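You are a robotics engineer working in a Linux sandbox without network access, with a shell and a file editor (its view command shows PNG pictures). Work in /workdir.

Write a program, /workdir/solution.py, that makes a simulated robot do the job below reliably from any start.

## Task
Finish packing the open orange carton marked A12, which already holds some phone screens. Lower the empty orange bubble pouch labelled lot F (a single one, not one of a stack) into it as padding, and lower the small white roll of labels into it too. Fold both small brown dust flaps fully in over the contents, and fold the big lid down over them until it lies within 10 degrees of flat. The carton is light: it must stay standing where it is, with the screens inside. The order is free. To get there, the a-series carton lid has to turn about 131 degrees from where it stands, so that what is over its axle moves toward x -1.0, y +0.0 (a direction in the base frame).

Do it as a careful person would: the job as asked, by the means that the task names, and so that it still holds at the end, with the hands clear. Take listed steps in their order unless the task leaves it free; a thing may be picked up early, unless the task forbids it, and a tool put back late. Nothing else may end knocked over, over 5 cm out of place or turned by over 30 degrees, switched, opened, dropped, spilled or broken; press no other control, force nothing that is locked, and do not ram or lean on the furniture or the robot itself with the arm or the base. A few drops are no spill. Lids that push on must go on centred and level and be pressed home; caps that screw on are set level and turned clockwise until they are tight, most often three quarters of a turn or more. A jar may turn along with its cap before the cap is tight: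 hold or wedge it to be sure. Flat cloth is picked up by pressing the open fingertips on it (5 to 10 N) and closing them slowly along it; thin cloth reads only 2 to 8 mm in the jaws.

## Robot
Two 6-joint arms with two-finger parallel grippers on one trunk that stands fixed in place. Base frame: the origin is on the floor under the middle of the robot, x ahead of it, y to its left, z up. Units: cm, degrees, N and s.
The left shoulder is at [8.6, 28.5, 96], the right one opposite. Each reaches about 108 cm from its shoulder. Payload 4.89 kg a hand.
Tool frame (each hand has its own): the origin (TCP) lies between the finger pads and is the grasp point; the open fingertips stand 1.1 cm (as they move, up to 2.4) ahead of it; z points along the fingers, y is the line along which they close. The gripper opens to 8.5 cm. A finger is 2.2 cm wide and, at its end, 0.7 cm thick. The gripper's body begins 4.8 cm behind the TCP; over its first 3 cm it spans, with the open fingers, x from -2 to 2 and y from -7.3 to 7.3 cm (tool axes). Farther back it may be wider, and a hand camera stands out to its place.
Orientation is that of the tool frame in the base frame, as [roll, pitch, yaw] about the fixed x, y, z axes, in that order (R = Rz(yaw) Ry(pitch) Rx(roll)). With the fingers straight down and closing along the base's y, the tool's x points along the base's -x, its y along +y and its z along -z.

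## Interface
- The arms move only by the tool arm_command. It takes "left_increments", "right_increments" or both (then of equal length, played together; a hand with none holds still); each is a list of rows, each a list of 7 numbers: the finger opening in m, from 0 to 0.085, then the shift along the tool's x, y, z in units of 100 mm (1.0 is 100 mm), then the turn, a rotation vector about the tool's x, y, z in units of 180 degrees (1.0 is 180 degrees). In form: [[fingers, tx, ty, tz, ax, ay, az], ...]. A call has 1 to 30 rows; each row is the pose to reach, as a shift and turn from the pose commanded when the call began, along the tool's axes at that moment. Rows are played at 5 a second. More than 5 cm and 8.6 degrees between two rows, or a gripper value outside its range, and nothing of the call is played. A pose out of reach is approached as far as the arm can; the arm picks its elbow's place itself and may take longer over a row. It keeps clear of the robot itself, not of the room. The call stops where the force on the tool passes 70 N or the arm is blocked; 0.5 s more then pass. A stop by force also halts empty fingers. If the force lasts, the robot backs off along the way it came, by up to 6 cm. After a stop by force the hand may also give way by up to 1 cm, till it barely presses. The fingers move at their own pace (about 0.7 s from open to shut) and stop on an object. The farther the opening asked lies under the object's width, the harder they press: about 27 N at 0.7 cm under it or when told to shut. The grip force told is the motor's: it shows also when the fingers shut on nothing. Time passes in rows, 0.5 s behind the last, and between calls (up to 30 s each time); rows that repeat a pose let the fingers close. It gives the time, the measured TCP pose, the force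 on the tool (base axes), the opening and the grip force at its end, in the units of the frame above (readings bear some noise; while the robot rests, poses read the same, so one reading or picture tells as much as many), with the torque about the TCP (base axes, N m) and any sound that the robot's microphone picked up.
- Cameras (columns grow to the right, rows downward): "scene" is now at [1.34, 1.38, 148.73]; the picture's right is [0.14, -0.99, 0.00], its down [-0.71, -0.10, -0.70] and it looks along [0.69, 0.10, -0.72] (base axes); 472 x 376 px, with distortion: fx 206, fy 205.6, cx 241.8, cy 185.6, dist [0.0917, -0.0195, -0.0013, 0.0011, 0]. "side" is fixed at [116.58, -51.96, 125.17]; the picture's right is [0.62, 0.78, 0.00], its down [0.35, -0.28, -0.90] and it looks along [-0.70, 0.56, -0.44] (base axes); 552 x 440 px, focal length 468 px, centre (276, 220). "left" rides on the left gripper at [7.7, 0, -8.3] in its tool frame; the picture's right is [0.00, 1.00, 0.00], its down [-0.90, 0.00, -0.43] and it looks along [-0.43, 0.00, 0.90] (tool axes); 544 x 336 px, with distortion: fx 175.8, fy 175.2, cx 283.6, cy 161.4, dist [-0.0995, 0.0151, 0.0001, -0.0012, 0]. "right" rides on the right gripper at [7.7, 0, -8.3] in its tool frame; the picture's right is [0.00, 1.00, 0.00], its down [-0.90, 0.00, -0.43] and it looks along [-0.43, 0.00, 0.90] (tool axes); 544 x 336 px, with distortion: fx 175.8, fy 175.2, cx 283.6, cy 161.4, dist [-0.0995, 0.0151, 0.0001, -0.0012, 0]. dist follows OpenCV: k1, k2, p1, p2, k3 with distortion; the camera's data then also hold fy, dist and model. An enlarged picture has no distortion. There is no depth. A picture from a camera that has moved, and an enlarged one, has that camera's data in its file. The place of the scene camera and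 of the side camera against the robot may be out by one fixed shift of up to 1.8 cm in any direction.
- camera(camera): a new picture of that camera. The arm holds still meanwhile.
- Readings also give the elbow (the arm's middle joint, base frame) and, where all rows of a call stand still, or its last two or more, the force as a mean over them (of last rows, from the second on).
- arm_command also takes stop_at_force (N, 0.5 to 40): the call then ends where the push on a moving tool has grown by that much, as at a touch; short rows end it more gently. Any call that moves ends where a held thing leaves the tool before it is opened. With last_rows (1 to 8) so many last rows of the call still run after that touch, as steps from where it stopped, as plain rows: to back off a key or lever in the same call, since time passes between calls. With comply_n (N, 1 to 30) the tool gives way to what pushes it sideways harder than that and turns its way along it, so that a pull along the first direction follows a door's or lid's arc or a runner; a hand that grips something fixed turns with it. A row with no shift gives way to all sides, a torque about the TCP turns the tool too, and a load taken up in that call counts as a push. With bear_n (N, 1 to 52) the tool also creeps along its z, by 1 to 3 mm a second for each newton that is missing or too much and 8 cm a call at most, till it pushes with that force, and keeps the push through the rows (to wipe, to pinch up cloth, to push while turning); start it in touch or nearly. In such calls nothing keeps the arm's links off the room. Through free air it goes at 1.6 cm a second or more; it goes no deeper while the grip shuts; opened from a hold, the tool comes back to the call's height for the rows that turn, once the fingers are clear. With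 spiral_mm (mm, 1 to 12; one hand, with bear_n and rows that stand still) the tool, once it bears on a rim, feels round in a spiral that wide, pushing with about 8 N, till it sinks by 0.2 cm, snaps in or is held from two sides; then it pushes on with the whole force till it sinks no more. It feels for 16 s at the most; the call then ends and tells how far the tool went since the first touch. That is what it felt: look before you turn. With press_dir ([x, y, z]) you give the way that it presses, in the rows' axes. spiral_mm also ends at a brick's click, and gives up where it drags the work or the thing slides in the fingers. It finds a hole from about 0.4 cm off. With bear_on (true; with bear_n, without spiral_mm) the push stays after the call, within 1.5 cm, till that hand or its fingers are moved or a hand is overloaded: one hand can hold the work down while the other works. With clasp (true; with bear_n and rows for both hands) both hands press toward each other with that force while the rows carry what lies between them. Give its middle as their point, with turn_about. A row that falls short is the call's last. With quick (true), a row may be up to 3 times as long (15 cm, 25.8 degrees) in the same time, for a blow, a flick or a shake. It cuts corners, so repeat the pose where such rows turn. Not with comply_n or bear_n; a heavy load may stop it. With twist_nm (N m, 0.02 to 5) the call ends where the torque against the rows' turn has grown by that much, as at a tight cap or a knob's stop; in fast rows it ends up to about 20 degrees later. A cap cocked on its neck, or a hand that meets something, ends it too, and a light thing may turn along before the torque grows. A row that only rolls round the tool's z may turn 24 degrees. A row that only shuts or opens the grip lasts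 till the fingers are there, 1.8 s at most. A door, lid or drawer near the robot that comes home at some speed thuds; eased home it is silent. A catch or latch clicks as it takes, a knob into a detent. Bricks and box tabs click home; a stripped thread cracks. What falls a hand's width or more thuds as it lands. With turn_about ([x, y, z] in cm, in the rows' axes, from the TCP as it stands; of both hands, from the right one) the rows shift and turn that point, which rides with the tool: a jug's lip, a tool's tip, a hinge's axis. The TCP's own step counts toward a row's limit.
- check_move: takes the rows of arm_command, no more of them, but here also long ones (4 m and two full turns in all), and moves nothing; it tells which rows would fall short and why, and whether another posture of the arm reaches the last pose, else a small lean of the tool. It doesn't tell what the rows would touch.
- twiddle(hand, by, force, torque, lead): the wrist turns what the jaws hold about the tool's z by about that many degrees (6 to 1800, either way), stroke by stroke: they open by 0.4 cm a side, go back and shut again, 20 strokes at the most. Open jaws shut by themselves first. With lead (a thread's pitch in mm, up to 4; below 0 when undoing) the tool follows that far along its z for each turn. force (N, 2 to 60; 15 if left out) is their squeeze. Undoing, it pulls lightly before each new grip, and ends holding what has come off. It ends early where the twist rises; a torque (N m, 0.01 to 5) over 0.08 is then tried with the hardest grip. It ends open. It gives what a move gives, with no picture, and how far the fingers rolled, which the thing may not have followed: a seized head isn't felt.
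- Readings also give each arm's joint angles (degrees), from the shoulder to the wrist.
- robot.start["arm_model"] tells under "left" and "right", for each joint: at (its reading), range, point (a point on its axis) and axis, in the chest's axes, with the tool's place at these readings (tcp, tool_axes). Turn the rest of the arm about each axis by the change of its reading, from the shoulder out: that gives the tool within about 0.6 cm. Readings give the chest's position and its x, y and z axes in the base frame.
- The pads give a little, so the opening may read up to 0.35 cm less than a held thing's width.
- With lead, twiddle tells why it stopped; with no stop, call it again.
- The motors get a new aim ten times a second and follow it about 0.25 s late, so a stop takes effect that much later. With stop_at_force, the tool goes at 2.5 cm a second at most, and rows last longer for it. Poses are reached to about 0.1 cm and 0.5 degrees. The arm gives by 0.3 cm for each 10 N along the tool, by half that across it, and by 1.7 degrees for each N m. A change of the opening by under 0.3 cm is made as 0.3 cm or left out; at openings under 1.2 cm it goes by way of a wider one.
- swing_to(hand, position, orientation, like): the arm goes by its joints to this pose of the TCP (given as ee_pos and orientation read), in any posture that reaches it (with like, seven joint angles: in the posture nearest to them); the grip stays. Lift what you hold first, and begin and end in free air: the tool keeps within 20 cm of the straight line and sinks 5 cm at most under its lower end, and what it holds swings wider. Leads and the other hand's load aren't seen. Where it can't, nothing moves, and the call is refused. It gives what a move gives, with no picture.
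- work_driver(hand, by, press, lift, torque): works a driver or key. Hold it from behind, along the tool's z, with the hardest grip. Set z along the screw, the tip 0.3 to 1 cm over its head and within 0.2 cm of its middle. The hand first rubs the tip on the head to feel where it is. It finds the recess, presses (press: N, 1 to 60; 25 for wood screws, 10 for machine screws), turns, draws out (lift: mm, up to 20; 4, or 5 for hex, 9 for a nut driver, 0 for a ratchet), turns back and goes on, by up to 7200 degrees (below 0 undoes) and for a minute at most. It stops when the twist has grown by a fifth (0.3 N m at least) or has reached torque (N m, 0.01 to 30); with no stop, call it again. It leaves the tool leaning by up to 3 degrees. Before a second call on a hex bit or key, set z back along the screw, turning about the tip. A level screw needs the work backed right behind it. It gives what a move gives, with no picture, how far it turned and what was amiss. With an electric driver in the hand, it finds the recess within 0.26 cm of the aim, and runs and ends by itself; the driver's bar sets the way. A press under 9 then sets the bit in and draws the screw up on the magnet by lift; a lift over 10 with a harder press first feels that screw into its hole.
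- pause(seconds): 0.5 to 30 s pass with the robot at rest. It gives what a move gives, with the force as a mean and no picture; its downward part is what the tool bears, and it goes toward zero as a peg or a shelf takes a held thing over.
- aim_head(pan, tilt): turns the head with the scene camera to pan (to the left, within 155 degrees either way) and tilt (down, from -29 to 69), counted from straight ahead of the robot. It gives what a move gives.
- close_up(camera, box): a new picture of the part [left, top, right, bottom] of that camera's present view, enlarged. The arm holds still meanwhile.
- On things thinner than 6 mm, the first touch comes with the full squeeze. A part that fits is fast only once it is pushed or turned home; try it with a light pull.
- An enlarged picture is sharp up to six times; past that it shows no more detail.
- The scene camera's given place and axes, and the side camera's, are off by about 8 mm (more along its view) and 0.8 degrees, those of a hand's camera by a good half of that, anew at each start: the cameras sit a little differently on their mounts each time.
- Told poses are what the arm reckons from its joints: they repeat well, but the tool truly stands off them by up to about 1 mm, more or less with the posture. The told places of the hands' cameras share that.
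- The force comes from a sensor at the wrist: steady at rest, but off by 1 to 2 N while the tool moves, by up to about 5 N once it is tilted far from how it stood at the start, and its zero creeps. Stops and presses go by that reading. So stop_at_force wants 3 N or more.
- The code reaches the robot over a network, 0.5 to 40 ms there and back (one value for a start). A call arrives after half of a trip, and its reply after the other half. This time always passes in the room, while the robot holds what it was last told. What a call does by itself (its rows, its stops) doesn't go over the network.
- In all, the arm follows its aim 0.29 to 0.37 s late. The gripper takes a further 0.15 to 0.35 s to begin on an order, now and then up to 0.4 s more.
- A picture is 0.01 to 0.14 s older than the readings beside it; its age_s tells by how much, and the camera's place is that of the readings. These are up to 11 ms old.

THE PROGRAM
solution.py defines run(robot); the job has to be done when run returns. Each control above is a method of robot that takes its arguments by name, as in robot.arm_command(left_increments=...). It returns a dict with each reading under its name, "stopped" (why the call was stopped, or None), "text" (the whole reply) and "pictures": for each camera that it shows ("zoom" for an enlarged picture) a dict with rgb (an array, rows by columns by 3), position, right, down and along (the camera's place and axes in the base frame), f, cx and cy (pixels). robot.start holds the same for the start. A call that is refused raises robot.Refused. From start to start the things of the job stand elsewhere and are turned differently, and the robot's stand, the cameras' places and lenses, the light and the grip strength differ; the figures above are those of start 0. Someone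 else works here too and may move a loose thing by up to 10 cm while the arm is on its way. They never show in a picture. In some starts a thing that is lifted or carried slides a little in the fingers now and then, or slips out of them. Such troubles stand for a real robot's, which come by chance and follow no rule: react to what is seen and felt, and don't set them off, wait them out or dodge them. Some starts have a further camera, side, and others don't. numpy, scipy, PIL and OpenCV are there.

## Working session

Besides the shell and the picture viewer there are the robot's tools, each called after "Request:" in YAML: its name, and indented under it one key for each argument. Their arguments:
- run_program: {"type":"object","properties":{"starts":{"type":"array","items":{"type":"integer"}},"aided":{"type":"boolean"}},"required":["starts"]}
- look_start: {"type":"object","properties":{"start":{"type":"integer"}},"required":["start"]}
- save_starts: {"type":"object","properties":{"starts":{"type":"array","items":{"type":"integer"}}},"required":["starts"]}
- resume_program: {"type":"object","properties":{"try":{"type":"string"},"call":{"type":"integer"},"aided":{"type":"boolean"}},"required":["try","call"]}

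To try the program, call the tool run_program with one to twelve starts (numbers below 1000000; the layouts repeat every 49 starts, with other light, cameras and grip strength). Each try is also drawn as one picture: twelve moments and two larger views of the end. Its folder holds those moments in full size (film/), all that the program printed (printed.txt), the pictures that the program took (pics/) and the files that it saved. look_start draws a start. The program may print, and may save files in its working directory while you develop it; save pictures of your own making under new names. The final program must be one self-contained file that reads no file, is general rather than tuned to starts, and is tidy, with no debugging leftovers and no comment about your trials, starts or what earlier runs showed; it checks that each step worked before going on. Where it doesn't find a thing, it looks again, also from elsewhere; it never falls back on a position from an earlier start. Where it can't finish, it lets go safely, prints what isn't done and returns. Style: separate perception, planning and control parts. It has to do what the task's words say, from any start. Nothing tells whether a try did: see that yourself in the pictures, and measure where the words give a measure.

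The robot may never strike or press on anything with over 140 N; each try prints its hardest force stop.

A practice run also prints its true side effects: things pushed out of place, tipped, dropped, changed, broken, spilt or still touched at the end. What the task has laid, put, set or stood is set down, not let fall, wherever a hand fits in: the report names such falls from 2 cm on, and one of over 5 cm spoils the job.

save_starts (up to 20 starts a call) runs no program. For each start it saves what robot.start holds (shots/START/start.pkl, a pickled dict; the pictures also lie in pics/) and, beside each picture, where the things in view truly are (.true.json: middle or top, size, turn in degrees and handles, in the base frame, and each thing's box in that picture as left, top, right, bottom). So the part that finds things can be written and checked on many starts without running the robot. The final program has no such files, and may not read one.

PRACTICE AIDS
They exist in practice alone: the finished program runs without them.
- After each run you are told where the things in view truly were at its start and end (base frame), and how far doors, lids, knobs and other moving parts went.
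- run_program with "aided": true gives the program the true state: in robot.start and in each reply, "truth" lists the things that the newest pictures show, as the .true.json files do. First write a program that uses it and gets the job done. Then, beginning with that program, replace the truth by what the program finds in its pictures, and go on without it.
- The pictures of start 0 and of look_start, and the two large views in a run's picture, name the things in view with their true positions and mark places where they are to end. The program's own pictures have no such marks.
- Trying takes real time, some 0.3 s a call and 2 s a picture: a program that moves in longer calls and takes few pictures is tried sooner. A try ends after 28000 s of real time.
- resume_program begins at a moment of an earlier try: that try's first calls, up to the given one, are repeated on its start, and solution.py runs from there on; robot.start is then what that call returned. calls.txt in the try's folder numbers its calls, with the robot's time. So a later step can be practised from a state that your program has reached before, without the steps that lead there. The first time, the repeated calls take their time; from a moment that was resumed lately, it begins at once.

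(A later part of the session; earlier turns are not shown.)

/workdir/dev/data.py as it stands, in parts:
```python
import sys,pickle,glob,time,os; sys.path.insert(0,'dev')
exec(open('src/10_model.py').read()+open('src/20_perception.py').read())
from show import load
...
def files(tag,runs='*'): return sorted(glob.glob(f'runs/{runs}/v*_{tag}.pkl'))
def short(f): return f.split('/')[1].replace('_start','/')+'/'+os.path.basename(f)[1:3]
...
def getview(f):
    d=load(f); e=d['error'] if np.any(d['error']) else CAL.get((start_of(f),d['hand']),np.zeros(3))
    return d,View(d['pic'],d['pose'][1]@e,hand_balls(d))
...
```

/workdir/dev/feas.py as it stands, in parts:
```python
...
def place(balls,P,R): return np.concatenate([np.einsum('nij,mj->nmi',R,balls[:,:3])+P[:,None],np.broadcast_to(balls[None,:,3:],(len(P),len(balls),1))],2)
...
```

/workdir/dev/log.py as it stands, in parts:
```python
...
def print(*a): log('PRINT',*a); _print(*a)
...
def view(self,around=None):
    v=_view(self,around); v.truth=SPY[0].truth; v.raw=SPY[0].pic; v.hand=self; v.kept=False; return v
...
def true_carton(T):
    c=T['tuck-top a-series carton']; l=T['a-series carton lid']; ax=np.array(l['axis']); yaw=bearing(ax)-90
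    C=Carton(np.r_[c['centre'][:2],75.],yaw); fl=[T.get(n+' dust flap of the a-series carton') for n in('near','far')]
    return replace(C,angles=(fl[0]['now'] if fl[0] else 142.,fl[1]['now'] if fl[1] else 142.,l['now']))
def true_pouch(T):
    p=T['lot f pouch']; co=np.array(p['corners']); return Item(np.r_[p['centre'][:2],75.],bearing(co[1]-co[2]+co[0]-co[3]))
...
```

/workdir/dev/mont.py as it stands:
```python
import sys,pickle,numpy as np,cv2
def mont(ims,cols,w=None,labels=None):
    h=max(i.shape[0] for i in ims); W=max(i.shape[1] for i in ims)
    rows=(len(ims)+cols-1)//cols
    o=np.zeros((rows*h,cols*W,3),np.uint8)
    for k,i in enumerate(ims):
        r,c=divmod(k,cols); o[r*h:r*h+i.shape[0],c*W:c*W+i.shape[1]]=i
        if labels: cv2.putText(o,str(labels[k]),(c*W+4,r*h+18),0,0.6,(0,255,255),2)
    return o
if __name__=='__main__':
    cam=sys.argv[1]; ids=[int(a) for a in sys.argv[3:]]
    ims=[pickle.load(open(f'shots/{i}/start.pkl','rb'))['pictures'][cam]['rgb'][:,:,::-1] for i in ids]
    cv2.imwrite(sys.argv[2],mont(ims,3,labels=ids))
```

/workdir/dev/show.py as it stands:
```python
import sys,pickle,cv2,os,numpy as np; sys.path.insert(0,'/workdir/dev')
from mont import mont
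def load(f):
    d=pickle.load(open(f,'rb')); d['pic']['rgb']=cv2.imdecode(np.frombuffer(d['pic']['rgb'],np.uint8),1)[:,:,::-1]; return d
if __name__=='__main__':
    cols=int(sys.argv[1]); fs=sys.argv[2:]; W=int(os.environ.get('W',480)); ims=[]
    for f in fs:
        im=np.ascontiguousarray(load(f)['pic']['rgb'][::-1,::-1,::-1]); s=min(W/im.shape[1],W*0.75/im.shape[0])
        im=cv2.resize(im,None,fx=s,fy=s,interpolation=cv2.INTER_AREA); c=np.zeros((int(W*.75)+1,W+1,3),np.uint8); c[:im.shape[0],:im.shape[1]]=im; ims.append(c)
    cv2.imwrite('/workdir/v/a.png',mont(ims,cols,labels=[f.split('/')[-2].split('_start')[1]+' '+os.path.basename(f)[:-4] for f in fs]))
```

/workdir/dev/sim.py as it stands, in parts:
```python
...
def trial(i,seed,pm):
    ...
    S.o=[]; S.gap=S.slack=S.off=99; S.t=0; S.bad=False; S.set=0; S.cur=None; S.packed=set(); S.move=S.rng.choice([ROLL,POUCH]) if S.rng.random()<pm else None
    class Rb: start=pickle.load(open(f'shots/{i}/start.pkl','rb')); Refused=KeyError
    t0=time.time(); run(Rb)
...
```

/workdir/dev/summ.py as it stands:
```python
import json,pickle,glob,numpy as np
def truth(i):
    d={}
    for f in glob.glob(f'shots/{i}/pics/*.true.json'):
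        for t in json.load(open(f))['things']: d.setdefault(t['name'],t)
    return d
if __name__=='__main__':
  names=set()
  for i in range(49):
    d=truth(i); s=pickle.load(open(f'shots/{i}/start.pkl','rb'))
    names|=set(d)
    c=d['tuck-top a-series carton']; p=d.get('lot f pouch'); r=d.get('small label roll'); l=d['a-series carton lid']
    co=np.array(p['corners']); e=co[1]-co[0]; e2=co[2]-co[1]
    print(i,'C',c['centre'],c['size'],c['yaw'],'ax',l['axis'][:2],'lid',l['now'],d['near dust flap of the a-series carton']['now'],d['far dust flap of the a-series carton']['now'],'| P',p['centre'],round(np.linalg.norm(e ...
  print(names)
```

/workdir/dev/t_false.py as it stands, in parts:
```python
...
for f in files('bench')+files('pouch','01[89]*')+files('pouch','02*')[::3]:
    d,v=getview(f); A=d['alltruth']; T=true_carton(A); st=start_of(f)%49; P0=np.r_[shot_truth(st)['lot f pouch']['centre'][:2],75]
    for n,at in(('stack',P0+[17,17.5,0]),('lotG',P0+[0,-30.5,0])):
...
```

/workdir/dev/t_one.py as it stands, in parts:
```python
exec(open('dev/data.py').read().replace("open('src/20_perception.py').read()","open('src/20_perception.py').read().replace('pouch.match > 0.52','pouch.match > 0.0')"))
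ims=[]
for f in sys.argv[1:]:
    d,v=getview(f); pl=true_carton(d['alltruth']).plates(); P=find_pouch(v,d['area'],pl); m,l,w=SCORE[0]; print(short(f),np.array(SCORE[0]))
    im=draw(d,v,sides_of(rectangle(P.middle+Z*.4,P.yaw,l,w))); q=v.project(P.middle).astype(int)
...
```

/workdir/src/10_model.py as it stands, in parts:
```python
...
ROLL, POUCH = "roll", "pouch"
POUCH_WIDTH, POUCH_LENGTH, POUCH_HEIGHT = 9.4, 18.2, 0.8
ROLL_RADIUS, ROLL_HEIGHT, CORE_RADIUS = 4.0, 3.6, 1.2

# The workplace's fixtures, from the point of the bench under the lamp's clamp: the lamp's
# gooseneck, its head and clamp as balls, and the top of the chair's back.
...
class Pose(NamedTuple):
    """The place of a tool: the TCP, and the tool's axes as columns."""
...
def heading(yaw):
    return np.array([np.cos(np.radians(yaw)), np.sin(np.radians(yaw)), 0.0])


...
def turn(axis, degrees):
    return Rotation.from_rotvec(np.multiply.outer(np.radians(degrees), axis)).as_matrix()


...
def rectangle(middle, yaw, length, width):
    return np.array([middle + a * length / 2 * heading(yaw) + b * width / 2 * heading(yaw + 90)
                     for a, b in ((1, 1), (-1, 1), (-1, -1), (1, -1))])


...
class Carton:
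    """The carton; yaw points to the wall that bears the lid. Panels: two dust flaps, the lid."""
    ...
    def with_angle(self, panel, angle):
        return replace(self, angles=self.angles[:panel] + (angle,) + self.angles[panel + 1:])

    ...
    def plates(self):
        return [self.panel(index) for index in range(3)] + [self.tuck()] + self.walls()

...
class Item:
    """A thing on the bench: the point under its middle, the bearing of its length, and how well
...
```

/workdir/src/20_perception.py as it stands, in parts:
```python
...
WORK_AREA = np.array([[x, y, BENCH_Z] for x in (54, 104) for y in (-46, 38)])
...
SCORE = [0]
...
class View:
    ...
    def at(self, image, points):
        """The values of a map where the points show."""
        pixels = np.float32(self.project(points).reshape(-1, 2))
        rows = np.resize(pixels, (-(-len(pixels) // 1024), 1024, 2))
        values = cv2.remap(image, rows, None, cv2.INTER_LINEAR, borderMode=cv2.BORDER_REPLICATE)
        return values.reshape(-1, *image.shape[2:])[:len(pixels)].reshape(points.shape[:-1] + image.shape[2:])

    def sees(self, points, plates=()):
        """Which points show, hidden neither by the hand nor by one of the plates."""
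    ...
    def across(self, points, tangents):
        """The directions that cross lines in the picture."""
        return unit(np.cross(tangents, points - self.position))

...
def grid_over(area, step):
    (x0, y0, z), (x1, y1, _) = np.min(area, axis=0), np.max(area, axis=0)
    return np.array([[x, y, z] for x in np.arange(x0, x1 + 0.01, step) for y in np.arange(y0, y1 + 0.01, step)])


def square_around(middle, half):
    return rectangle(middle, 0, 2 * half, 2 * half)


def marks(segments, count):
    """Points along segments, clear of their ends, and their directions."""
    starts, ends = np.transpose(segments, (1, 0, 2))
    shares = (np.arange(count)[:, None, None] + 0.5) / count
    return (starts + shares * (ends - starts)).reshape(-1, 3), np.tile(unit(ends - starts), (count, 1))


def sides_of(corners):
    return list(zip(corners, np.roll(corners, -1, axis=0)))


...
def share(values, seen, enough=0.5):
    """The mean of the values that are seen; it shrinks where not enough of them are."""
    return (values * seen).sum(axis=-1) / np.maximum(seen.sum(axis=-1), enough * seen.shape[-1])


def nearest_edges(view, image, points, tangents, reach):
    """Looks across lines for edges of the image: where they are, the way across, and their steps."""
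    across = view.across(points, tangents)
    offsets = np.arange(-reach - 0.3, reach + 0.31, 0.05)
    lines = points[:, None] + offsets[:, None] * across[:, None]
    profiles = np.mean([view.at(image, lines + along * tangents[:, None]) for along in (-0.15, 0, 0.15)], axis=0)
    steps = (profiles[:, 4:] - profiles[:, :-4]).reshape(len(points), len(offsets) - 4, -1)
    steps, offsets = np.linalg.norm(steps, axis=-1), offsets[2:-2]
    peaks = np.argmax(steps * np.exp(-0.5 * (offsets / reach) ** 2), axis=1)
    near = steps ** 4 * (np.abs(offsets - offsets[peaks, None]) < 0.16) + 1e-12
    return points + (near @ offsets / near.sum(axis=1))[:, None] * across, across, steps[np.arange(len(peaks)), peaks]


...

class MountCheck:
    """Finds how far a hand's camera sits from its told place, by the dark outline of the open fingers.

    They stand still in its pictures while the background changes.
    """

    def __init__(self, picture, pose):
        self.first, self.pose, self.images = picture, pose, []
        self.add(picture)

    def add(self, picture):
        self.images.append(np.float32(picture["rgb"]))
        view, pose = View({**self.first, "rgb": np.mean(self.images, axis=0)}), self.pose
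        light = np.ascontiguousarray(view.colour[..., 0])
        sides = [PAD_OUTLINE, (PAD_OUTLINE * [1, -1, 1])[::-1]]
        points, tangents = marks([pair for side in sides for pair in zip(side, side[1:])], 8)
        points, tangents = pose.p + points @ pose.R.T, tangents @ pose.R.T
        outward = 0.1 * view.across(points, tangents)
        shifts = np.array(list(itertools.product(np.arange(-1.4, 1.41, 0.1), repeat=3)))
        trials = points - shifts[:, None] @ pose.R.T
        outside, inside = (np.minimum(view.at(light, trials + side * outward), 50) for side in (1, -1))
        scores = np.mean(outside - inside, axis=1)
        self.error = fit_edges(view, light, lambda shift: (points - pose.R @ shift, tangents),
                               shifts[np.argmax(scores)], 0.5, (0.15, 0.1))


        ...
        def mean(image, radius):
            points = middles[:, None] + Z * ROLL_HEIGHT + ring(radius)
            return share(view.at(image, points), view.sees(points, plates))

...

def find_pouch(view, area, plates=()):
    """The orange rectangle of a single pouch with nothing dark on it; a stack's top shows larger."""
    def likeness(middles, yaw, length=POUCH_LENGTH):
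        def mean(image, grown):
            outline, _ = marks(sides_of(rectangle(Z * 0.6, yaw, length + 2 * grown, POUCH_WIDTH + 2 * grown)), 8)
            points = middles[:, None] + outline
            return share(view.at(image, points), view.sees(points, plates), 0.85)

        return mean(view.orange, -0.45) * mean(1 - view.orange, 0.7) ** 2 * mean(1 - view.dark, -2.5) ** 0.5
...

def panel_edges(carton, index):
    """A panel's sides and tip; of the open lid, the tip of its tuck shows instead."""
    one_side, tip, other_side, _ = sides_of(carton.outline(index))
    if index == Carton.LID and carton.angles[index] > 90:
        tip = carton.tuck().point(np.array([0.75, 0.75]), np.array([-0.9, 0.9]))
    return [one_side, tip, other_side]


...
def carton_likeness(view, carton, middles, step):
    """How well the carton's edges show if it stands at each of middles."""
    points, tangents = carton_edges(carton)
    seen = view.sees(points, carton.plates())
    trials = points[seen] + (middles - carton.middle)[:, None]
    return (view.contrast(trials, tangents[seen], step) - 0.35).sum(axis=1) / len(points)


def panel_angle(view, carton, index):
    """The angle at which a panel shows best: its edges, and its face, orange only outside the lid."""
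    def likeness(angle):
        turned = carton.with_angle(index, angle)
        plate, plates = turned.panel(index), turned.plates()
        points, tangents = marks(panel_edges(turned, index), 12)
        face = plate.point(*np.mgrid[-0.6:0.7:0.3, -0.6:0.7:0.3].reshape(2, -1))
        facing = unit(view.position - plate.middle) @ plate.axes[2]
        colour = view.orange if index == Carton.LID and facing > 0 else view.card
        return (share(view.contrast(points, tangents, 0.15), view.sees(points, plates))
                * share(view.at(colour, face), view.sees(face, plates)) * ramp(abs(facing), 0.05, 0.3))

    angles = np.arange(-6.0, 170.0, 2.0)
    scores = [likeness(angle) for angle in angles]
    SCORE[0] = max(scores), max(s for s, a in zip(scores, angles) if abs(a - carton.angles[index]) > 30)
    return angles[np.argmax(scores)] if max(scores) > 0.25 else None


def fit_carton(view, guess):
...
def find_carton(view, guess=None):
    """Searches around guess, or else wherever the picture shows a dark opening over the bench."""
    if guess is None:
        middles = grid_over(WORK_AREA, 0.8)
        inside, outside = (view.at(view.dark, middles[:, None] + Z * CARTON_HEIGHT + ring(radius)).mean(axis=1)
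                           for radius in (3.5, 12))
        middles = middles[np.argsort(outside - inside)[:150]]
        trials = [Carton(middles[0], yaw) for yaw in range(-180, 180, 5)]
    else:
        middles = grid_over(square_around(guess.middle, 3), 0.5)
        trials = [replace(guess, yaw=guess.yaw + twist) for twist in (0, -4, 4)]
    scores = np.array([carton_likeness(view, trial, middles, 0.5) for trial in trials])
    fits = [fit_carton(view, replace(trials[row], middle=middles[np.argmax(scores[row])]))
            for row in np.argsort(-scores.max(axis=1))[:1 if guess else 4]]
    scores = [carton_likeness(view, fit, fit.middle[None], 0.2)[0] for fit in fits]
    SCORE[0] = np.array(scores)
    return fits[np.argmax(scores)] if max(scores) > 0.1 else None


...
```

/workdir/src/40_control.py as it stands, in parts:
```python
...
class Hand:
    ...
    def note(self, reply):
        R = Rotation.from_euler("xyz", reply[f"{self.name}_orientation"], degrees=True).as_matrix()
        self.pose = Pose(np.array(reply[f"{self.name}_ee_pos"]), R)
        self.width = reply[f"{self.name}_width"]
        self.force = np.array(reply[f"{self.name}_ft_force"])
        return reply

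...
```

View /workdir/v/a.png

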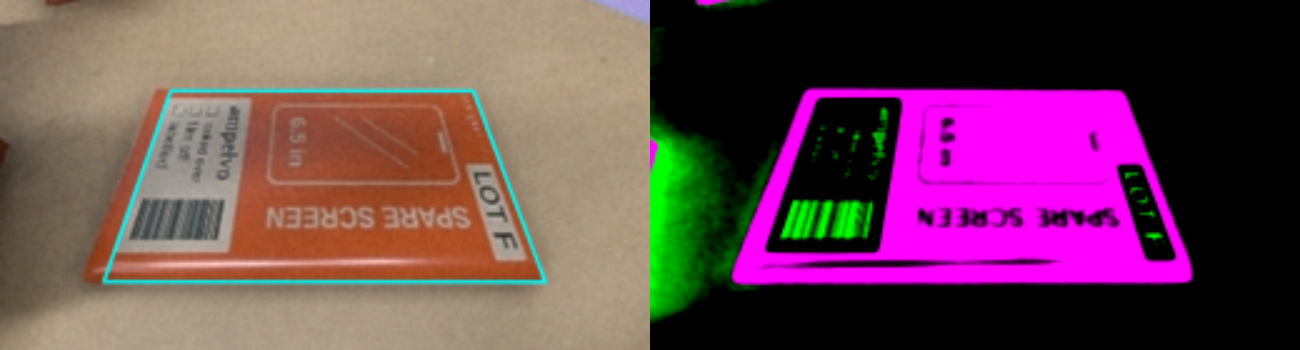

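```bash
cd /workdir; cp -r src dev/src_bak_$(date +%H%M); python3 - <<'E'
import re
p='src/20_perception.py'; s=open(p).read()
s=s.replace('''    """Looks across lines for edges of the image: where they are, the way across, and their steps."""
''','''    """Looks across lines for edges: where they are, the way across, and their steps. In a colour
    image any step counts, in a map only a rise."""
''')
s=s.replace('''    steps = (profiles[:, 4:] - profiles[:, :-4]).reshape(len(points), len(offsets) - 4, -1)
    steps, offsets = np.linalg.norm(steps, axis=-1), offsets[2:-2]
''','''    steps, offsets = profiles[:, 4:] - profiles[:, :-4], offsets[2:-2]
    steps = np.linalg.norm(steps, axis=-1) if image.ndim == 3 else np.maximum(steps, 0)
''')
s=s.replace('''def panel_edges(carton, index):''','''def has_moved(before, now, thing, item, plates, tolerance):
    """Whether a thing, as it showed before, fits the present view better some way off its place."""
    length, width, height = SIZES[thing]
    points = grid_over(rectangle(Z * height, 0, length + 3, width + 3), 0.4) @ turn(Z, item.yaw).T + item.middle
    points = points[before.sees(points, plates)]
    old, new = (view.white if thing == ROLL else view.orange for view in (before, now))
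    pattern = before.at(old, points)

    def likeness(shift):
        seen = now.sees(points + shift, plates)
        if seen.mean() < 0.3:
            return 0.0
        spreads = np.cov(pattern[seen], now.at(new, points + shift)[seen])
        return spreads[0, 1] / np.sqrt(spreads[0, 0] * spreads[1, 1] + 1e-4)

    shifts = grid_over(square_around(0 * Z, 10), 0.8)
    scores, near = np.array(list(map(likeness, shifts))), np.linalg.norm(shifts, axis=1) < tolerance
    SCORE[0] = scores[near].max(), scores[~near].max()
    return scores[near].max() < max(0.2, scores[~near].max() - 0.03)


def panel_edges(carton, index):''')
s=s.replace("return angles[np.argmax(scores)] if max(scores) > 0.25 else None","return angles[np.argmax(scores)] if max(scores) > 0.5 else None")
s=s.replace('''    scores = [carton_likeness(view, fit, fit.middle[None], 0.2)[0] for fit in fits]
    SCORE[0] = np.array(scores)
    return fits[np.argmax(scores)] if max(scores) > 0.1 else None
''','''    carton = max(fits, key=lambda fit: carton_likeness(view, fit, fit.middle[None], 0.2)[0])
    for index in (Carton.LID, 0, 1):
        angle = panel_angle(view, carton, index)
        carton = carton if angle is None else carton.with_angle(index, angle)
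    carton = fit_carton(view, carton)
    SCORE[0] = carton_likeness(view, carton, carton.middle[None], 0.2)
    return carton if carton_likeness(view, carton, carton.middle[None], 0.2)[0] > 0.15 else None
''')
open(p,'w').write(s)
p='src/10_model.py'; s=open(p).read()
s=s.replace('''ROLL_RADIUS, ROLL_HEIGHT, CORE_RADIUS = 4.0, 3.6, 1.2
''','''ROLL_RADIUS, ROLL_HEIGHT, CORE_RADIUS = 4.0, 3.6, 1.2
SIZES = {ROLL: (2 * ROLL_RADIUS, 2 * ROLL_RADIUS, ROLL_HEIGHT), POUCH: (POUCH_LENGTH, POUCH_WIDTH, POUCH_HEIGHT)}
''')
open(p,'w').write(s)
E
cat > dev/t_sign.py <<'E'
exec(open('dev/data.py').read())
d,v=getview('runs/022_start1010/v08_pouch.pkl'); P=true_pouch(d['alltruth'])
pts,t=marks(sides_of(rectangle(P.middle,P.yaw,18,9)),3); print(np.sum(v.across(pts,t)*(pts-P.middle),1))
E
python3 dev/t_sign.py
cat > dev/t_moved.py <<'E'
exec(open('dev/data.py').read())
rng=np.random.default_rng(0)
for run in sorted(glob.glob('runs/'+(sys.argv[1] if sys.argv[1:] else '022*'))):
  for thing,z in((POUCH,80),(ROLL,82.5)):
    fs=sorted(glob.glob(run+f'/v*_{thing}.pkl'))
    for a,b in zip(fs,fs[1:]):
        da,va=getview(a); db,vb=getview(b)
        if db['pose'][0][2]>z or da['pose'][0][2]<z+2: continue
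        pl=true_carton(da['alltruth']).plates()
        P=Item(db['area'].mean(0),true_pouch(da['alltruth']).yaw if thing==POUCH else 0)
        tol=1.3 if db['width']>6 else 2.5
        t=time.time(); r=has_moved(va,vb,thing,P,pl,tol); o=[short(b),thing,tol,r,np.array(SCORE[0]),f'{time.time()-t:.1f}s']
        for dist in (1.5,2,3,5,9):
            k=0
            for j in range(4):
                sh=dist*heading(P.yaw+90*j+10); va.position=va.position+sh
                k+=has_moved(va,vb,thing,replace(P,middle=P.middle+sh),pl,tol); va.position=va.position-sh
            o.append(f'{dist}:{k}')
        print(*o,flush=True)
E
python3 dev/t_moved.py
```

```text
[-4.39 -8.   -3.61 -8.   -4.39 -8.   -3.61 -8.   -4.39 -8.   -3.61 -8.  ]
022/1002/10 pouch 1.3 False [0.7  0.48] 0.8s 1.5:0 2:4 3:4 5:4 9:4
022/1010/07 pouch 2.5 False [0.73 0.49] 0.8s 1.5:0 2:0 3:4 5:4 9:4
022/1010/11 pouch 1.3 False [0.65 0.58] 0.7s 1.5:0 2:4 3:4 5:4 9:4
022/1024/13 pouch 2.5 False [0.71 0.67] 0.7s 1.5:2 2:1 3:3 5:4 9:4
022/1024/16 pouch 2.5 False [0.5  0.46] 0.7s 1.5:0 2:2 3:3 5:4 9:4
022/1024/18 pouch 2.5 False [0.53 0.41] 0.7s 1.5:0 2:0 3:4 5:4 9:4
022/1024/20 pouch 1.3 False [0.68 0.61] 0.7s 1.5:0 2:4 3:3 5:4 9:4
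022/1024/07 roll 2.5 False [0.73 0.35] 0.5s 1.5:0 2:0 3:4 5:4 9:4
022/1025/07 pouch 2.5 False [0.63 0.53] 0.8s 1.5:0 2:1 3:3 5:4 9:4
022/1025/09 pouch 1.3 False [0.66 0.54] 0.8s 1.5:1 2:2 3:4 5:4 9:4
022/1033/09 pouch 2.5 False [0.69 0.55] 0.9s 1.5:0 2:0 3:4 5:4 9:4
022/1033/11 pouch 1.3 False [0.76 0.54] 0.8s 1.5:0 2:4 3:4 5:4 9:4
022/1033/05 roll 2.5 False [0.73 0.49] 0.5s 1.5:0 2:0 3:4 5:4 9:4
022/1047/07 pouch 1.3 False [0.67 0.4 ] 0.8s 1.5:1 2:3 3:4 5:4 9:4
```

```bash
cd /workdir; sed -i 's/shifts = grid_over(square_around(0 \* Z, 10), 0.8)/shifts = grid_over(square_around(0 * Z, 9.6), 0.8)/' src/20_perception.py; python3 dev/t_moved.py &
cat > dev/t_reg.py <<'E'
import sys
src=open('dev/data.py').read()
old={}; exec(src.replace("'src/","'"+sorted(__import__('glob').glob('dev/src_bak_*'))[-1]+'/'),old); exec(src)
dm=[]
for i in range(0,49,2):
    s=pickle.load(open(f'shots/{i}/start.pkl','rb'))
    for h in('left','right'):
        R=Rotation.from_euler('xyz',s[h+'_orientation'],degrees=True).as_matrix(); p=np.array(s[h+'_ee_pos'])
        dm.append(MountCheck(s['pictures'][h],Pose(p,R)).error-old['MountCheck'](s['pictures'][h],old['Pose'](p,R)).error)
print('mount diff',np.abs(dm).max(0),np.abs(dm).mean(0))
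rows=[]
for f in [f for r in('018*','02[12]*') for f in files('pouch',r)+files('bench',r)]:
    d,v=getview(f)
    if d['pose'][0][2]<82 or 'lot f pouch' not in d['alltruth']: continue
    T=true_pouch(d['alltruth']); pl=true_carton(d['alltruth']).plates(); a=d.get('area',WORK_AREA); o=[]
    for ns in(old,globals()):
        p=ns['find_pouch'](v,a,pl); s=ns['SCORE'][0]; o+=[np.ravel(s)[0],np.linalg.norm((p.middle-T.middle)[:2]) if p else np.nan]
    rows.append(o)
    if abs(o[0]-o[2])>0.05 or o[2]<0.62: print(short(f),np.array(o))
print(len(rows),np.nanmean(rows,0),np.nanmax(rows,0))
E
python3 dev/t_reg.py > v/reg.txt; wait; cat v/reg.txt
```

```text
022/1002/10 pouch 1.3 False [0.79 0.46] 0.8s 1.5:4 2:4 3:4 5:4 9:4
022/1010/07 pouch 2.5 False [0.8 0.5] 0.8s 1.5:0 2:0 3:3 5:4 9:4
022/1010/11 pouch 1.3 False [0.82 0.52] 0.8s 1.5:4 2:4 3:4 5:4 9:4
022/1024/13 pouch 2.5 False [0.74 0.63] 0.8s 1.5:0 2:2 3:3 5:3 9:4
022/1024/16 pouch 2.5 False [0.48 0.41] 0.8s 1.5:0 2:1 3:3 5:3 9:4
022/1024/18 pouch 2.5 False [0.74 0.44] 0.7s 1.5:0 2:0 3:4 5:4 9:4
022/1024/20 pouch 1.3 False [0.83 0.63] 0.7s 1.5:4 2:4 3:4 5:4 9:4
022/1024/07 roll 2.5 False [0.8  0.34] 0.5s 1.5:0 2:0 3:4 5:4 9:4
022/1025/07 pouch 2.5 False [0.66 0.54] 0.8s 1.5:0 2:1 3:3 5:4 9:4
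022/1025/09 pouch 1.3 False [0.62 0.59] 0.8s 1.5:3 2:4 3:4 5:4 9:4
022/1033/09 pouch 2.5 False [0.76 0.52] 0.9s 1.5:0 2:0 3:4 5:4 9:4
022/1033/11 pouch 1.3 False [0.81 0.51] 0.8s 1.5:4 2:4 3:4 5:4 9:4
022/1033/05 roll 2.5 False [0.82 0.49] 0.5s 1.5:0 2:0 3:4 5:4 9:4
022/1047/07 pouch 1.3 False [0.59 0.45] 0.9s 1.5:3 2:4 3:4 5:4 9:4
mount diff [0.01 0.   0.02] [0. 0. 0.]
018/44/03 [0.4 nan 0.4 nan]
018/44/09 [0.6  0.1  0.61 0.11]
018/35/02 [0.52  nan 0.52  nan]
018/44/02 [0.4 nan 0.4 nan]
021/35/03 [0.57 5.84 0.57 5.84]
021/35/10 [0.47  nan 0.47  nan]
021/35/11 [0.57 1.72 0.57 1.71]
021/35/14 [0.46  nan 0.46  nan]
021/35/15 [0.46  nan 0.48  nan]
021/7/10 [0.52  nan 0.52  nan]
021/7/11 [0.56 1.53 0.56 1.53]
021/7/13 [0.43  nan 0.43  nan]
021/7/14 [0.49  nan 0.49  nan]
022/1010/08 [0.46  nan 0.9  0.15]
022/1024/03 [0.51  nan 0.51  nan]
022/1024/11 [0.56 5.77 0.56 5.77]
022/1024/12 [0.61 5.74 0.61 5.73]
021/35/02 [0.53 5.87 0.53 5.87]
022/1024/02 [0.37  nan 0.37  nan]
52 [0.68 0.95 0.69 0.93] [0.93 5.87 0.93 5.87]
```

```bash
cd /workdir; cut -c1-175 runs/022_start1024/log.txt | sed -n 1,62p; sed -n 1,10p runs/021_start35/log.txt | cut -c1-200;  W=500 python3 dev/show.py 3 runs/022_start1024/v{02_bench,03_pouch,11_pouch,12_pouch}.pkl runs/021_start35/v0{2_bench,3_pouch}.pkl
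```

```text
[5 12s] lamp [ 62.8 -50.8] 0.0 0.76 mount [-0.49 -0.38 -0.01]
[8 16s] carton left [75.84 -6.28] -179.6 [145. 140. 135.] [0.33 0.11 0.33 0.12] ERR [-0.16 -0.08] -0.2 R[74.6, -22.9, 76.8] P[88.9, -20.5, 75.4] top75.8 C[76.0, -6.2, 80.1] ya
[8 16s] roll left [ 74.66 -22.86] 0.0 0.93 ERR [0.06 0.04] 0.0
[8 16s] pouch left None [ 0.37 18.24 10.22] 
[11 21s] pouch left None [ 0.51 18.38  9.37] 
[16 36s] pouch right [ 88.58 -20.74] 75.4 [ 0.75 18.2   9.34] ERR [-0.32 -0.24] 0.3
[19 45s] carton right [76.02 -6.29] -179.6 [143. 141. 133.] [0.51] ERR [ 0.02 -0.09] -0.2 R[74.6, -22.9, 76.8] P[88.9, -20.5, 75.4] top75.8 C[76.0, -6.2, 80.1] yaw-180.0 [142.
[19 45s] plan roll slide right 1.4 [ 74.19 -23.13  80.96] 30/40/0 [-6. -6.]
[24 65s] roll right [ 74.32 -23.12] 0.0 0.92 ERR [-0.28 -0.22] 0.0
[26 73s]  feel right True [ 73.86 -23.42  80.9 ] goal [ 73.85 -23.39  79.76] F [0.5 0.6 1.8] w 4.53
[26 73s] CONTACT [ 74.32 -23.12] 0.0
[27 73s] roll right [ 74.17 -23.21] 0.0 0.68 ERR [-0.43 -0.31] 0.0
[28 76s]  bear right [ 67.83 -29.37  80.91] [1.7 1.  4.4] 4.53
[29 77s] plan roll right 7.3 [ 68.32 -29.12  77.4 ] 0/10/0 > [76.04 -8.29 80.32] -175/12/25
[33 90s] roll right [ 70.08 -26.89] 0.0 0.89 ERR [-0.22  0.01] 0.0
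[33 90s] plan roll right 8.1 [ 70.08 -26.89  77.4 ] 20/10/0 > [76.04 -8.29 80.32] -175/12/25
[36 100s] roll right [ 70.16 -26.96] 0.0 0.91 ERR [-0.14 -0.06] 0.0
[38 105s]  feel right False [ 67.16 -28.08  77.35] goal [ 67.15 -28.05  77.4 ] F [-0.3 -0.9  1. ] w 8.53
[39 108s]  feel right False [ 70.15 -26.98  77.35] goal [ 70.16 -26.96  77.4 ] F [ 0.  -0.3  0.2] w 8.53
[40 109s]  fingers right 7.1 -> 7.95 [ 0.1 -1.2  0.5]
[45 126s]  feel right True [76.09 -8.35 80.15] goal [76.04 -8.29 79.32] F [-0.6  0.8  1. ] w 7.95
[50 133s] carton right [76.04 -6.3 ] -179.6 [143. 140. 133.] [0.53] ERR [ 0.04 -0.1 ] -0.2 R[76.2, -9.3, 78.2] P[88.9, -20.5, 75.4] top75.8 C[76.0, -6.2, 80.1] yaw-180.0 [142.
[50 133s] roll right [76.3  -9.24] 0.0 0.97 ERR [0.1  0.06] 0.0
[50 133s] packed roll True 0.97
[50 133s] plan pouch slide right 2.1 [ 87.59 -25.62  78.16] 105/40/0 [-0. -9.]
[59 178s] pouch right [ 87.54 -26.11] 75.1 [ 0.56 18.22  9.45] ERR [-1.36 -5.61] 0.0
[59 178s] plan pouch slide right 1.2 [ 87.68 -26.64  78.16] 105/40/0 [-0. -3.]
[62 186s] pouch right [ 87.56 -26.08] 75.0 [ 0.61 18.2   9.46] ERR [-1.34 -5.58] -0.1
[64 196s]  feel right True [ 87.79 -26.58  77.64] goal [ 87.7  -26.6   76.96] F [ 1.  -0.8  2.8] w 4.53
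[64 196s] CONTACT [ 87.56 -26.08] 75.0
[65 196s] pouch right None [ 0.33 18.47  9.57] 
[66 198s]  bear right [ 87.75 -29.65  77.61] [ 0.9 -1.2  3.9] 4.53
[67 199s] plan pouch slide right 5.3 [ 85.74 -33.05  78.1 ] -30/45/0 [-15.   0.]
[75 224s] pouch right [ 88.42 -23.73] 76.7 [ 0.67 18.07  9.3 ] ERR [-0.38 -0.23] 0.2
[75 224s] plan pouch slide right 1.3 [ 88.61 -24.45  78.1 ] 105/45/0 [-0. -6.]
[81 255s] pouch right [ 88.81 -23.84] 76.4 [ 0.7  18.1   9.45] ERR [ 0.01 -0.34] -0.1
[83 264s]  feel right True [ 89.09 -24.54  77.71] goal [ 89.   -24.56  76.9 ] F [ 0.6 -1.4  3.7] w 4.55
[83 264s] CONTACT [ 88.81 -23.84] 76.4
[84 264s] pouch right [ 88.87 -23.88] 76.1 [ 0.59 18.19  9.64] ERR [-0.13 -0.28] -0.4
[85 267s]  bear right [ 88.99 -30.52  77.69] [ 1.1 -0.6  5.6] 4.55
[86 268s] plan pouch slide right 5.8 [ 88.09 -35.49  77.83] -75/-60/0 [-18.   0.]
[90 282s] pouch right [ 88.73 -29.54] 76.6 [ 0.63 18.36  9.56] ERR [-0.07  0.06] 0.1
[92 291s]  feel right True [ 87.97 -35.18  77.38] goal [ 88.03 -35.19  76.63] F [ 1.6 -2.4  3.9] w 4.53
[92 291s] CONTACT [ 88.73 -29.54] 76.6
[93 291s] pouch right None [ 0.37 18.24  9.55] 
[94 297s]  bear right [ 70.04 -35.12  77.43] [ 0.8 -2.2  2.9] 4.53
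[95 298s] plan pouch right 4.7 [ 71.2  -29.65  77.69] 167/-20/0 > [76.48 -6.29 83.5 ] -180/-15/0
[103 321s] pouch right [ 70.97 -29.74] 76.4 [ 0.74 18.39  9.53] ERR [ 0.07 -0.24] -0.1
[105 330s]  feel right True [ 71.44 -29.85  77.27] goal [ 71.44 -29.86  76.49] F [ 0.  -0.6  1.8] w 7.08
[105 330s] CONTACT [ 70.97 -29.74] 76.4
[106 330s] pouch right None [ 0.45 18.32  9.4 ] 
[107 336s]  bear right [ 71.25 -29.78  78.11] [-0.3 -0.7  6. ] 1.05
[108 337s]  fingers right 0 -> 1.05 [-0.2 -0.6  6.2]
[116 372s]  feel right True [76.47 -6.35 83.32] goal [76.48 -6.29 82.5 ] F [ 0.7 -0.4  1.2] w 0.88
[122 381s] carton right [76.03 -6.3 ] -179.6 [144. 140. 132.] [0.53] ERR [ 0.03 -0.1 ] 0.4 R[76.2, -9.4, 78.2] P[76.0, -5.6, 80.0] top82.8 C[76.0, -6.2, 80.1] yaw-180.0 [142.2
[122 381s] packed pouch True 0.66
[122 381s] fold 0 ('left', np.float64(0.0), 0.0, '[75.92  9.73 95.62] 0/0/0')
[127 408s]  feel left False [75.97  0.01 88.51] goal [75.99 -0.   88.48] F [-0.6  0.   0.5] w 0.0
[128 410s]  feel left True [75.98  0.03 87.53] goal [75.97  0.01 86.91] F [-0.8 -0.5  1.9] w 0.0
[133 417s] carton left [75.79 -6.15] -179.4 [ -2. 138. 134.] [0.53] ERR [-0.21  0.05] 0.6 R[76.2, -9.4, 78.2] P[76.0, -5.6, 80.0] top82.8 C[76.0, -6.2, 80.1] yaw-180.0 [-5.0, 
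[133 417s] angle 0 -6.0 [0.93 0.71]
[133 417s] fold 1 ('right', np.float64(2.1), 0.0, '[ 75.12 -21.45  95.78] -87/14/20')
[5 11s] lamp [ 62.8 -55.6] 0.0 0.78 mount [ 0.04  0.   -0.58]
[8 16s] carton left [ 82.97 -10.05] 90.0 [136. 145. 134.] [0.43 0.42 0.42 0.21] ERR [0.17 0.15] 0.5 R[70.2, -31.7, 76.8] P[88.9, -25.5, 75.4] top75.8 C[82.8, -10.2, 80.1] yaw90.0 [142.1, 142.1, 135.4]
[8 16s] roll left [ 70.46 -31.67] 0.0 0.86 ERR [0.26 0.03] 0.0
[8 16s] pouch left [ 87.75 -31.26] 74.9 [ 0.53 18.15  9.53] ERR [-1.15 -5.76] -0.1
[11 22s] pouch left [ 88.99 -25.66] 75.5 [ 0.67 18.37  9.57] ERR [ 0.09 -0.16] 0.5
[14 29s] carton left [ 82.66 -10.16] 90.0 [146. 140. 132.] [0.48] ERR [-0.14  0.04] 0.6 R[70.2, -31.7, 76.8] P[88.9, -25.5, 75.4] top75.8 C[82.8, -10.2, 80.1] yaw90.0 [142.1, 142.1, 135.4]
[14 29s] plan roll right 10.5 [ 70.46 -31.67  77.4 ] -40/5/0 > [ 84.66 -10.16  80.33] 78/6/-25
[19 44s] roll right [ 70.12 -31.67] 0.0 0.87 ERR [-0.08  0.03] 0.0
[21 49s]  feel right False [ 67.74 -29.52  77.33] goal [ 67.67 -29.61  77.4 ] F [ 0.6 -0.2  0.3] w 8.52
[22 52s]  feel right False [ 70.13 -31.69  77.47] goal [ 70.12 -31.67  77.4 ] F [0.7 0.1 1.3] w 8.52
```

View /workdir/v/a.png

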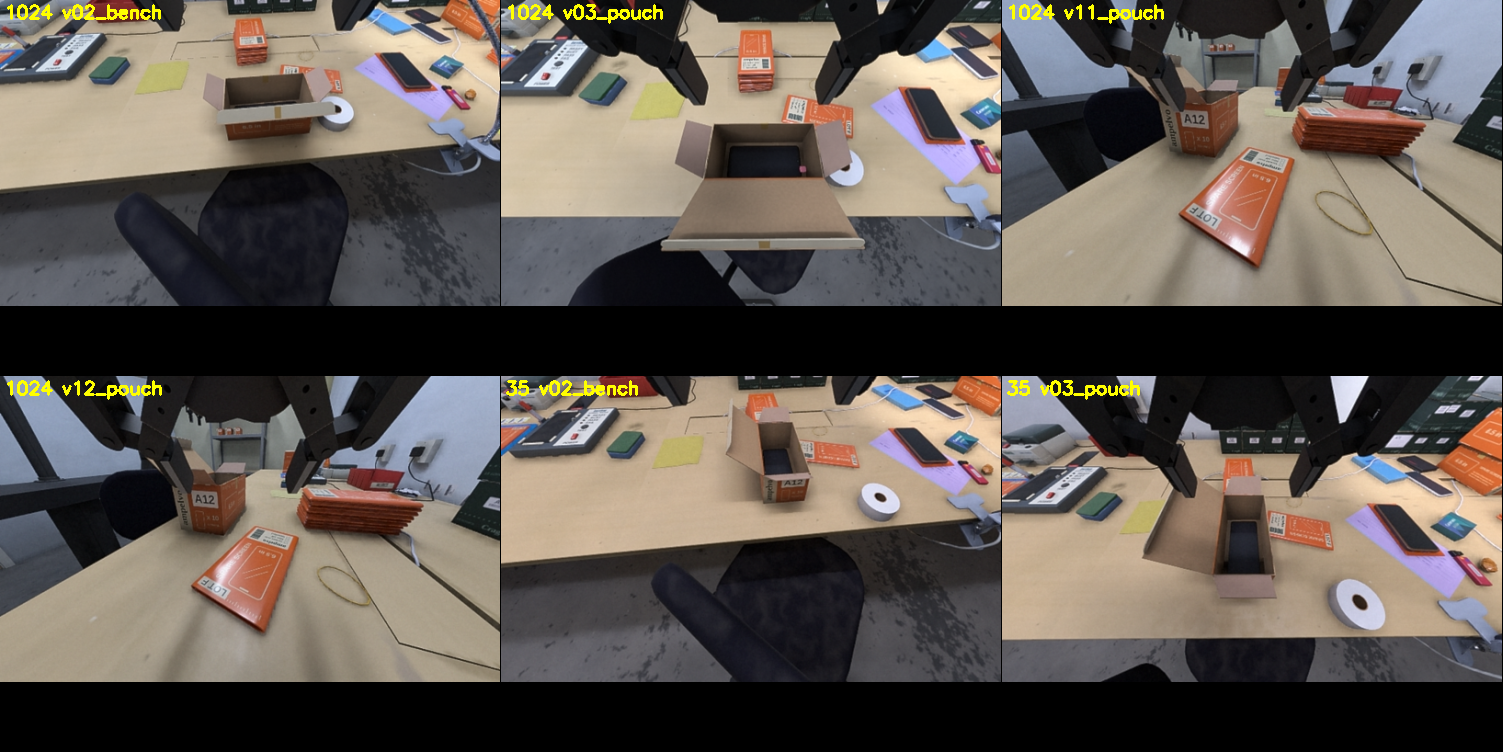

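```bash
cd /workdir; ls -d runs/* | sed 's/_start.*//' | uniq -c | tr '\n' ' '; ls runs/*/v*_pouch.pkl | wc -l; ls runs/*/v*_bench.pkl | wc -l; cat > dev/t_two.py <<'E'
exec(open('dev/data.py').read())
ims=[]
for f in sys.argv[1:]:
    d,v=getview(f); pl=true_carton(d['alltruth']).plates(); P=true_pouch(d['alltruth'])
    def comp(image,g):
        pts=np.array([marks([s],8)[0] for s in sides_of(rectangle(P.middle+Z*.6,P.yaw,POUCH_LENGTH+2*g,POUCH_WIDTH+2*g))]); seen=v.sees(pts,pl)
        return share(v.at(image,pts),seen,0.01),seen.mean(1)
    print(short(f),comp(v.orange,-.45),comp(1-v.orange,.7)[0],comp(1-v.dark,-2.5)[0])
    a,b=np.mgrid[-7:7:.08,-12:12:.08]; pts=P.middle+Z*.6+b[...,None]*heading(P.yaw)+a[...,None]*heading(P.yaw+90)
    ims+=[v.at(np.ascontiguousarray(d['pic']['rgb'][:,:,::-1]),pts),np.uint8(255*np.dstack([v.at(v.white,pts),1-v.sees(pts,pl),v.at(v.orange,pts)]))]
cv2.imwrite('v/a.png',mont(ims,4))
E
python3 dev/t_two.py runs/022_start1024/v{02_bench,03_pouch,11_pouch,12_pouch,14_pouch,17_pouch}.pkl runs/021_start35/v0{2_bench,3_pouch}.pkl runs/018_start44/v03_pouch.pkl runs/018_start35/v02_bench.pkl
```

```text
      1 runs/004       1 runs/005       1 runs/006       1 runs/007       1 runs/008       1 runs/009       1 runs/010       1 runs/011       1 runs/012       1 runs/013       1 runs/014       1 runs/015       6 runs/016       8 runs/017       4 runs/018       1 runs/019       2 runs/020       2 runs/021       6 runs/022 150
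29
022/1024/02 (array([0.96, 0.49, 0.6 , 0.97]), array([0.12, 1.  , 0.75, 0.5 ])) [1. 1. 1. 1.] [0.   1.   0.93 1.  ]
022/1024/03 (array([0.54, 0.5 , 0.74, 1.  ]), array([0.25, 1.  , 0.88, 1.  ])) [1. 1. 1. 1.] [0.7  1.   1.   0.94]
022/1024/11 (array([0.96, 0.01, 1.  , 0.1 ]), array([1., 1., 1., 1.])) [1. 1. 1. 1.] [0.91 1.   1.   0.96]
022/1024/12 (array([0.91, 0.03, 1.  , 0.07]), array([1., 1., 1., 1.])) [1. 1. 1. 1.] [0.94 1.   1.   0.96]
022/1024/14 (array([1.  , 0.24, 0.18, 0.23]), array([1., 1., 1., 1.])) [0.14 1.   1.   1.  ] [0.88 1.   1.   0.98]
022/1024/17 (array([0.5, 0. , 1. , 1. ]), array([1.  , 0.38, 0.88, 1.  ])) [1. 1. 1. 1.] [1.   1.   0.99 1.  ]
021/35/02 (array([0.92, 0.55, 0.72, 0.  ]), array([0.88, 1.  , 1.  , 0.  ])) [1.   1.   0.89 1.  ] [0.89 1.   1.   1.  ]
021/35/03 (array([0.96, 0.57, 0.8 , 0.94]), array([0.88, 1.  , 1.  , 0.38])) [1. 1. 1. 1.] [0.83 1.   1.   0.91]
018/44/03 (array([0.27, 0.5 , 0.48, 0.63]), array([0.25, 1.  , 0.75, 1.  ])) [0.92 0.9  1.   1.  ] [0.86 1.   1.   1.  ]
018/35/02 (array([0.95, 0.58, 0.73, 0.  ]), array([0.88, 1.  , 1.  , 0.  ])) [1.   1.   0.95 1.  ] [0.9 1.  1.  1. ]
```

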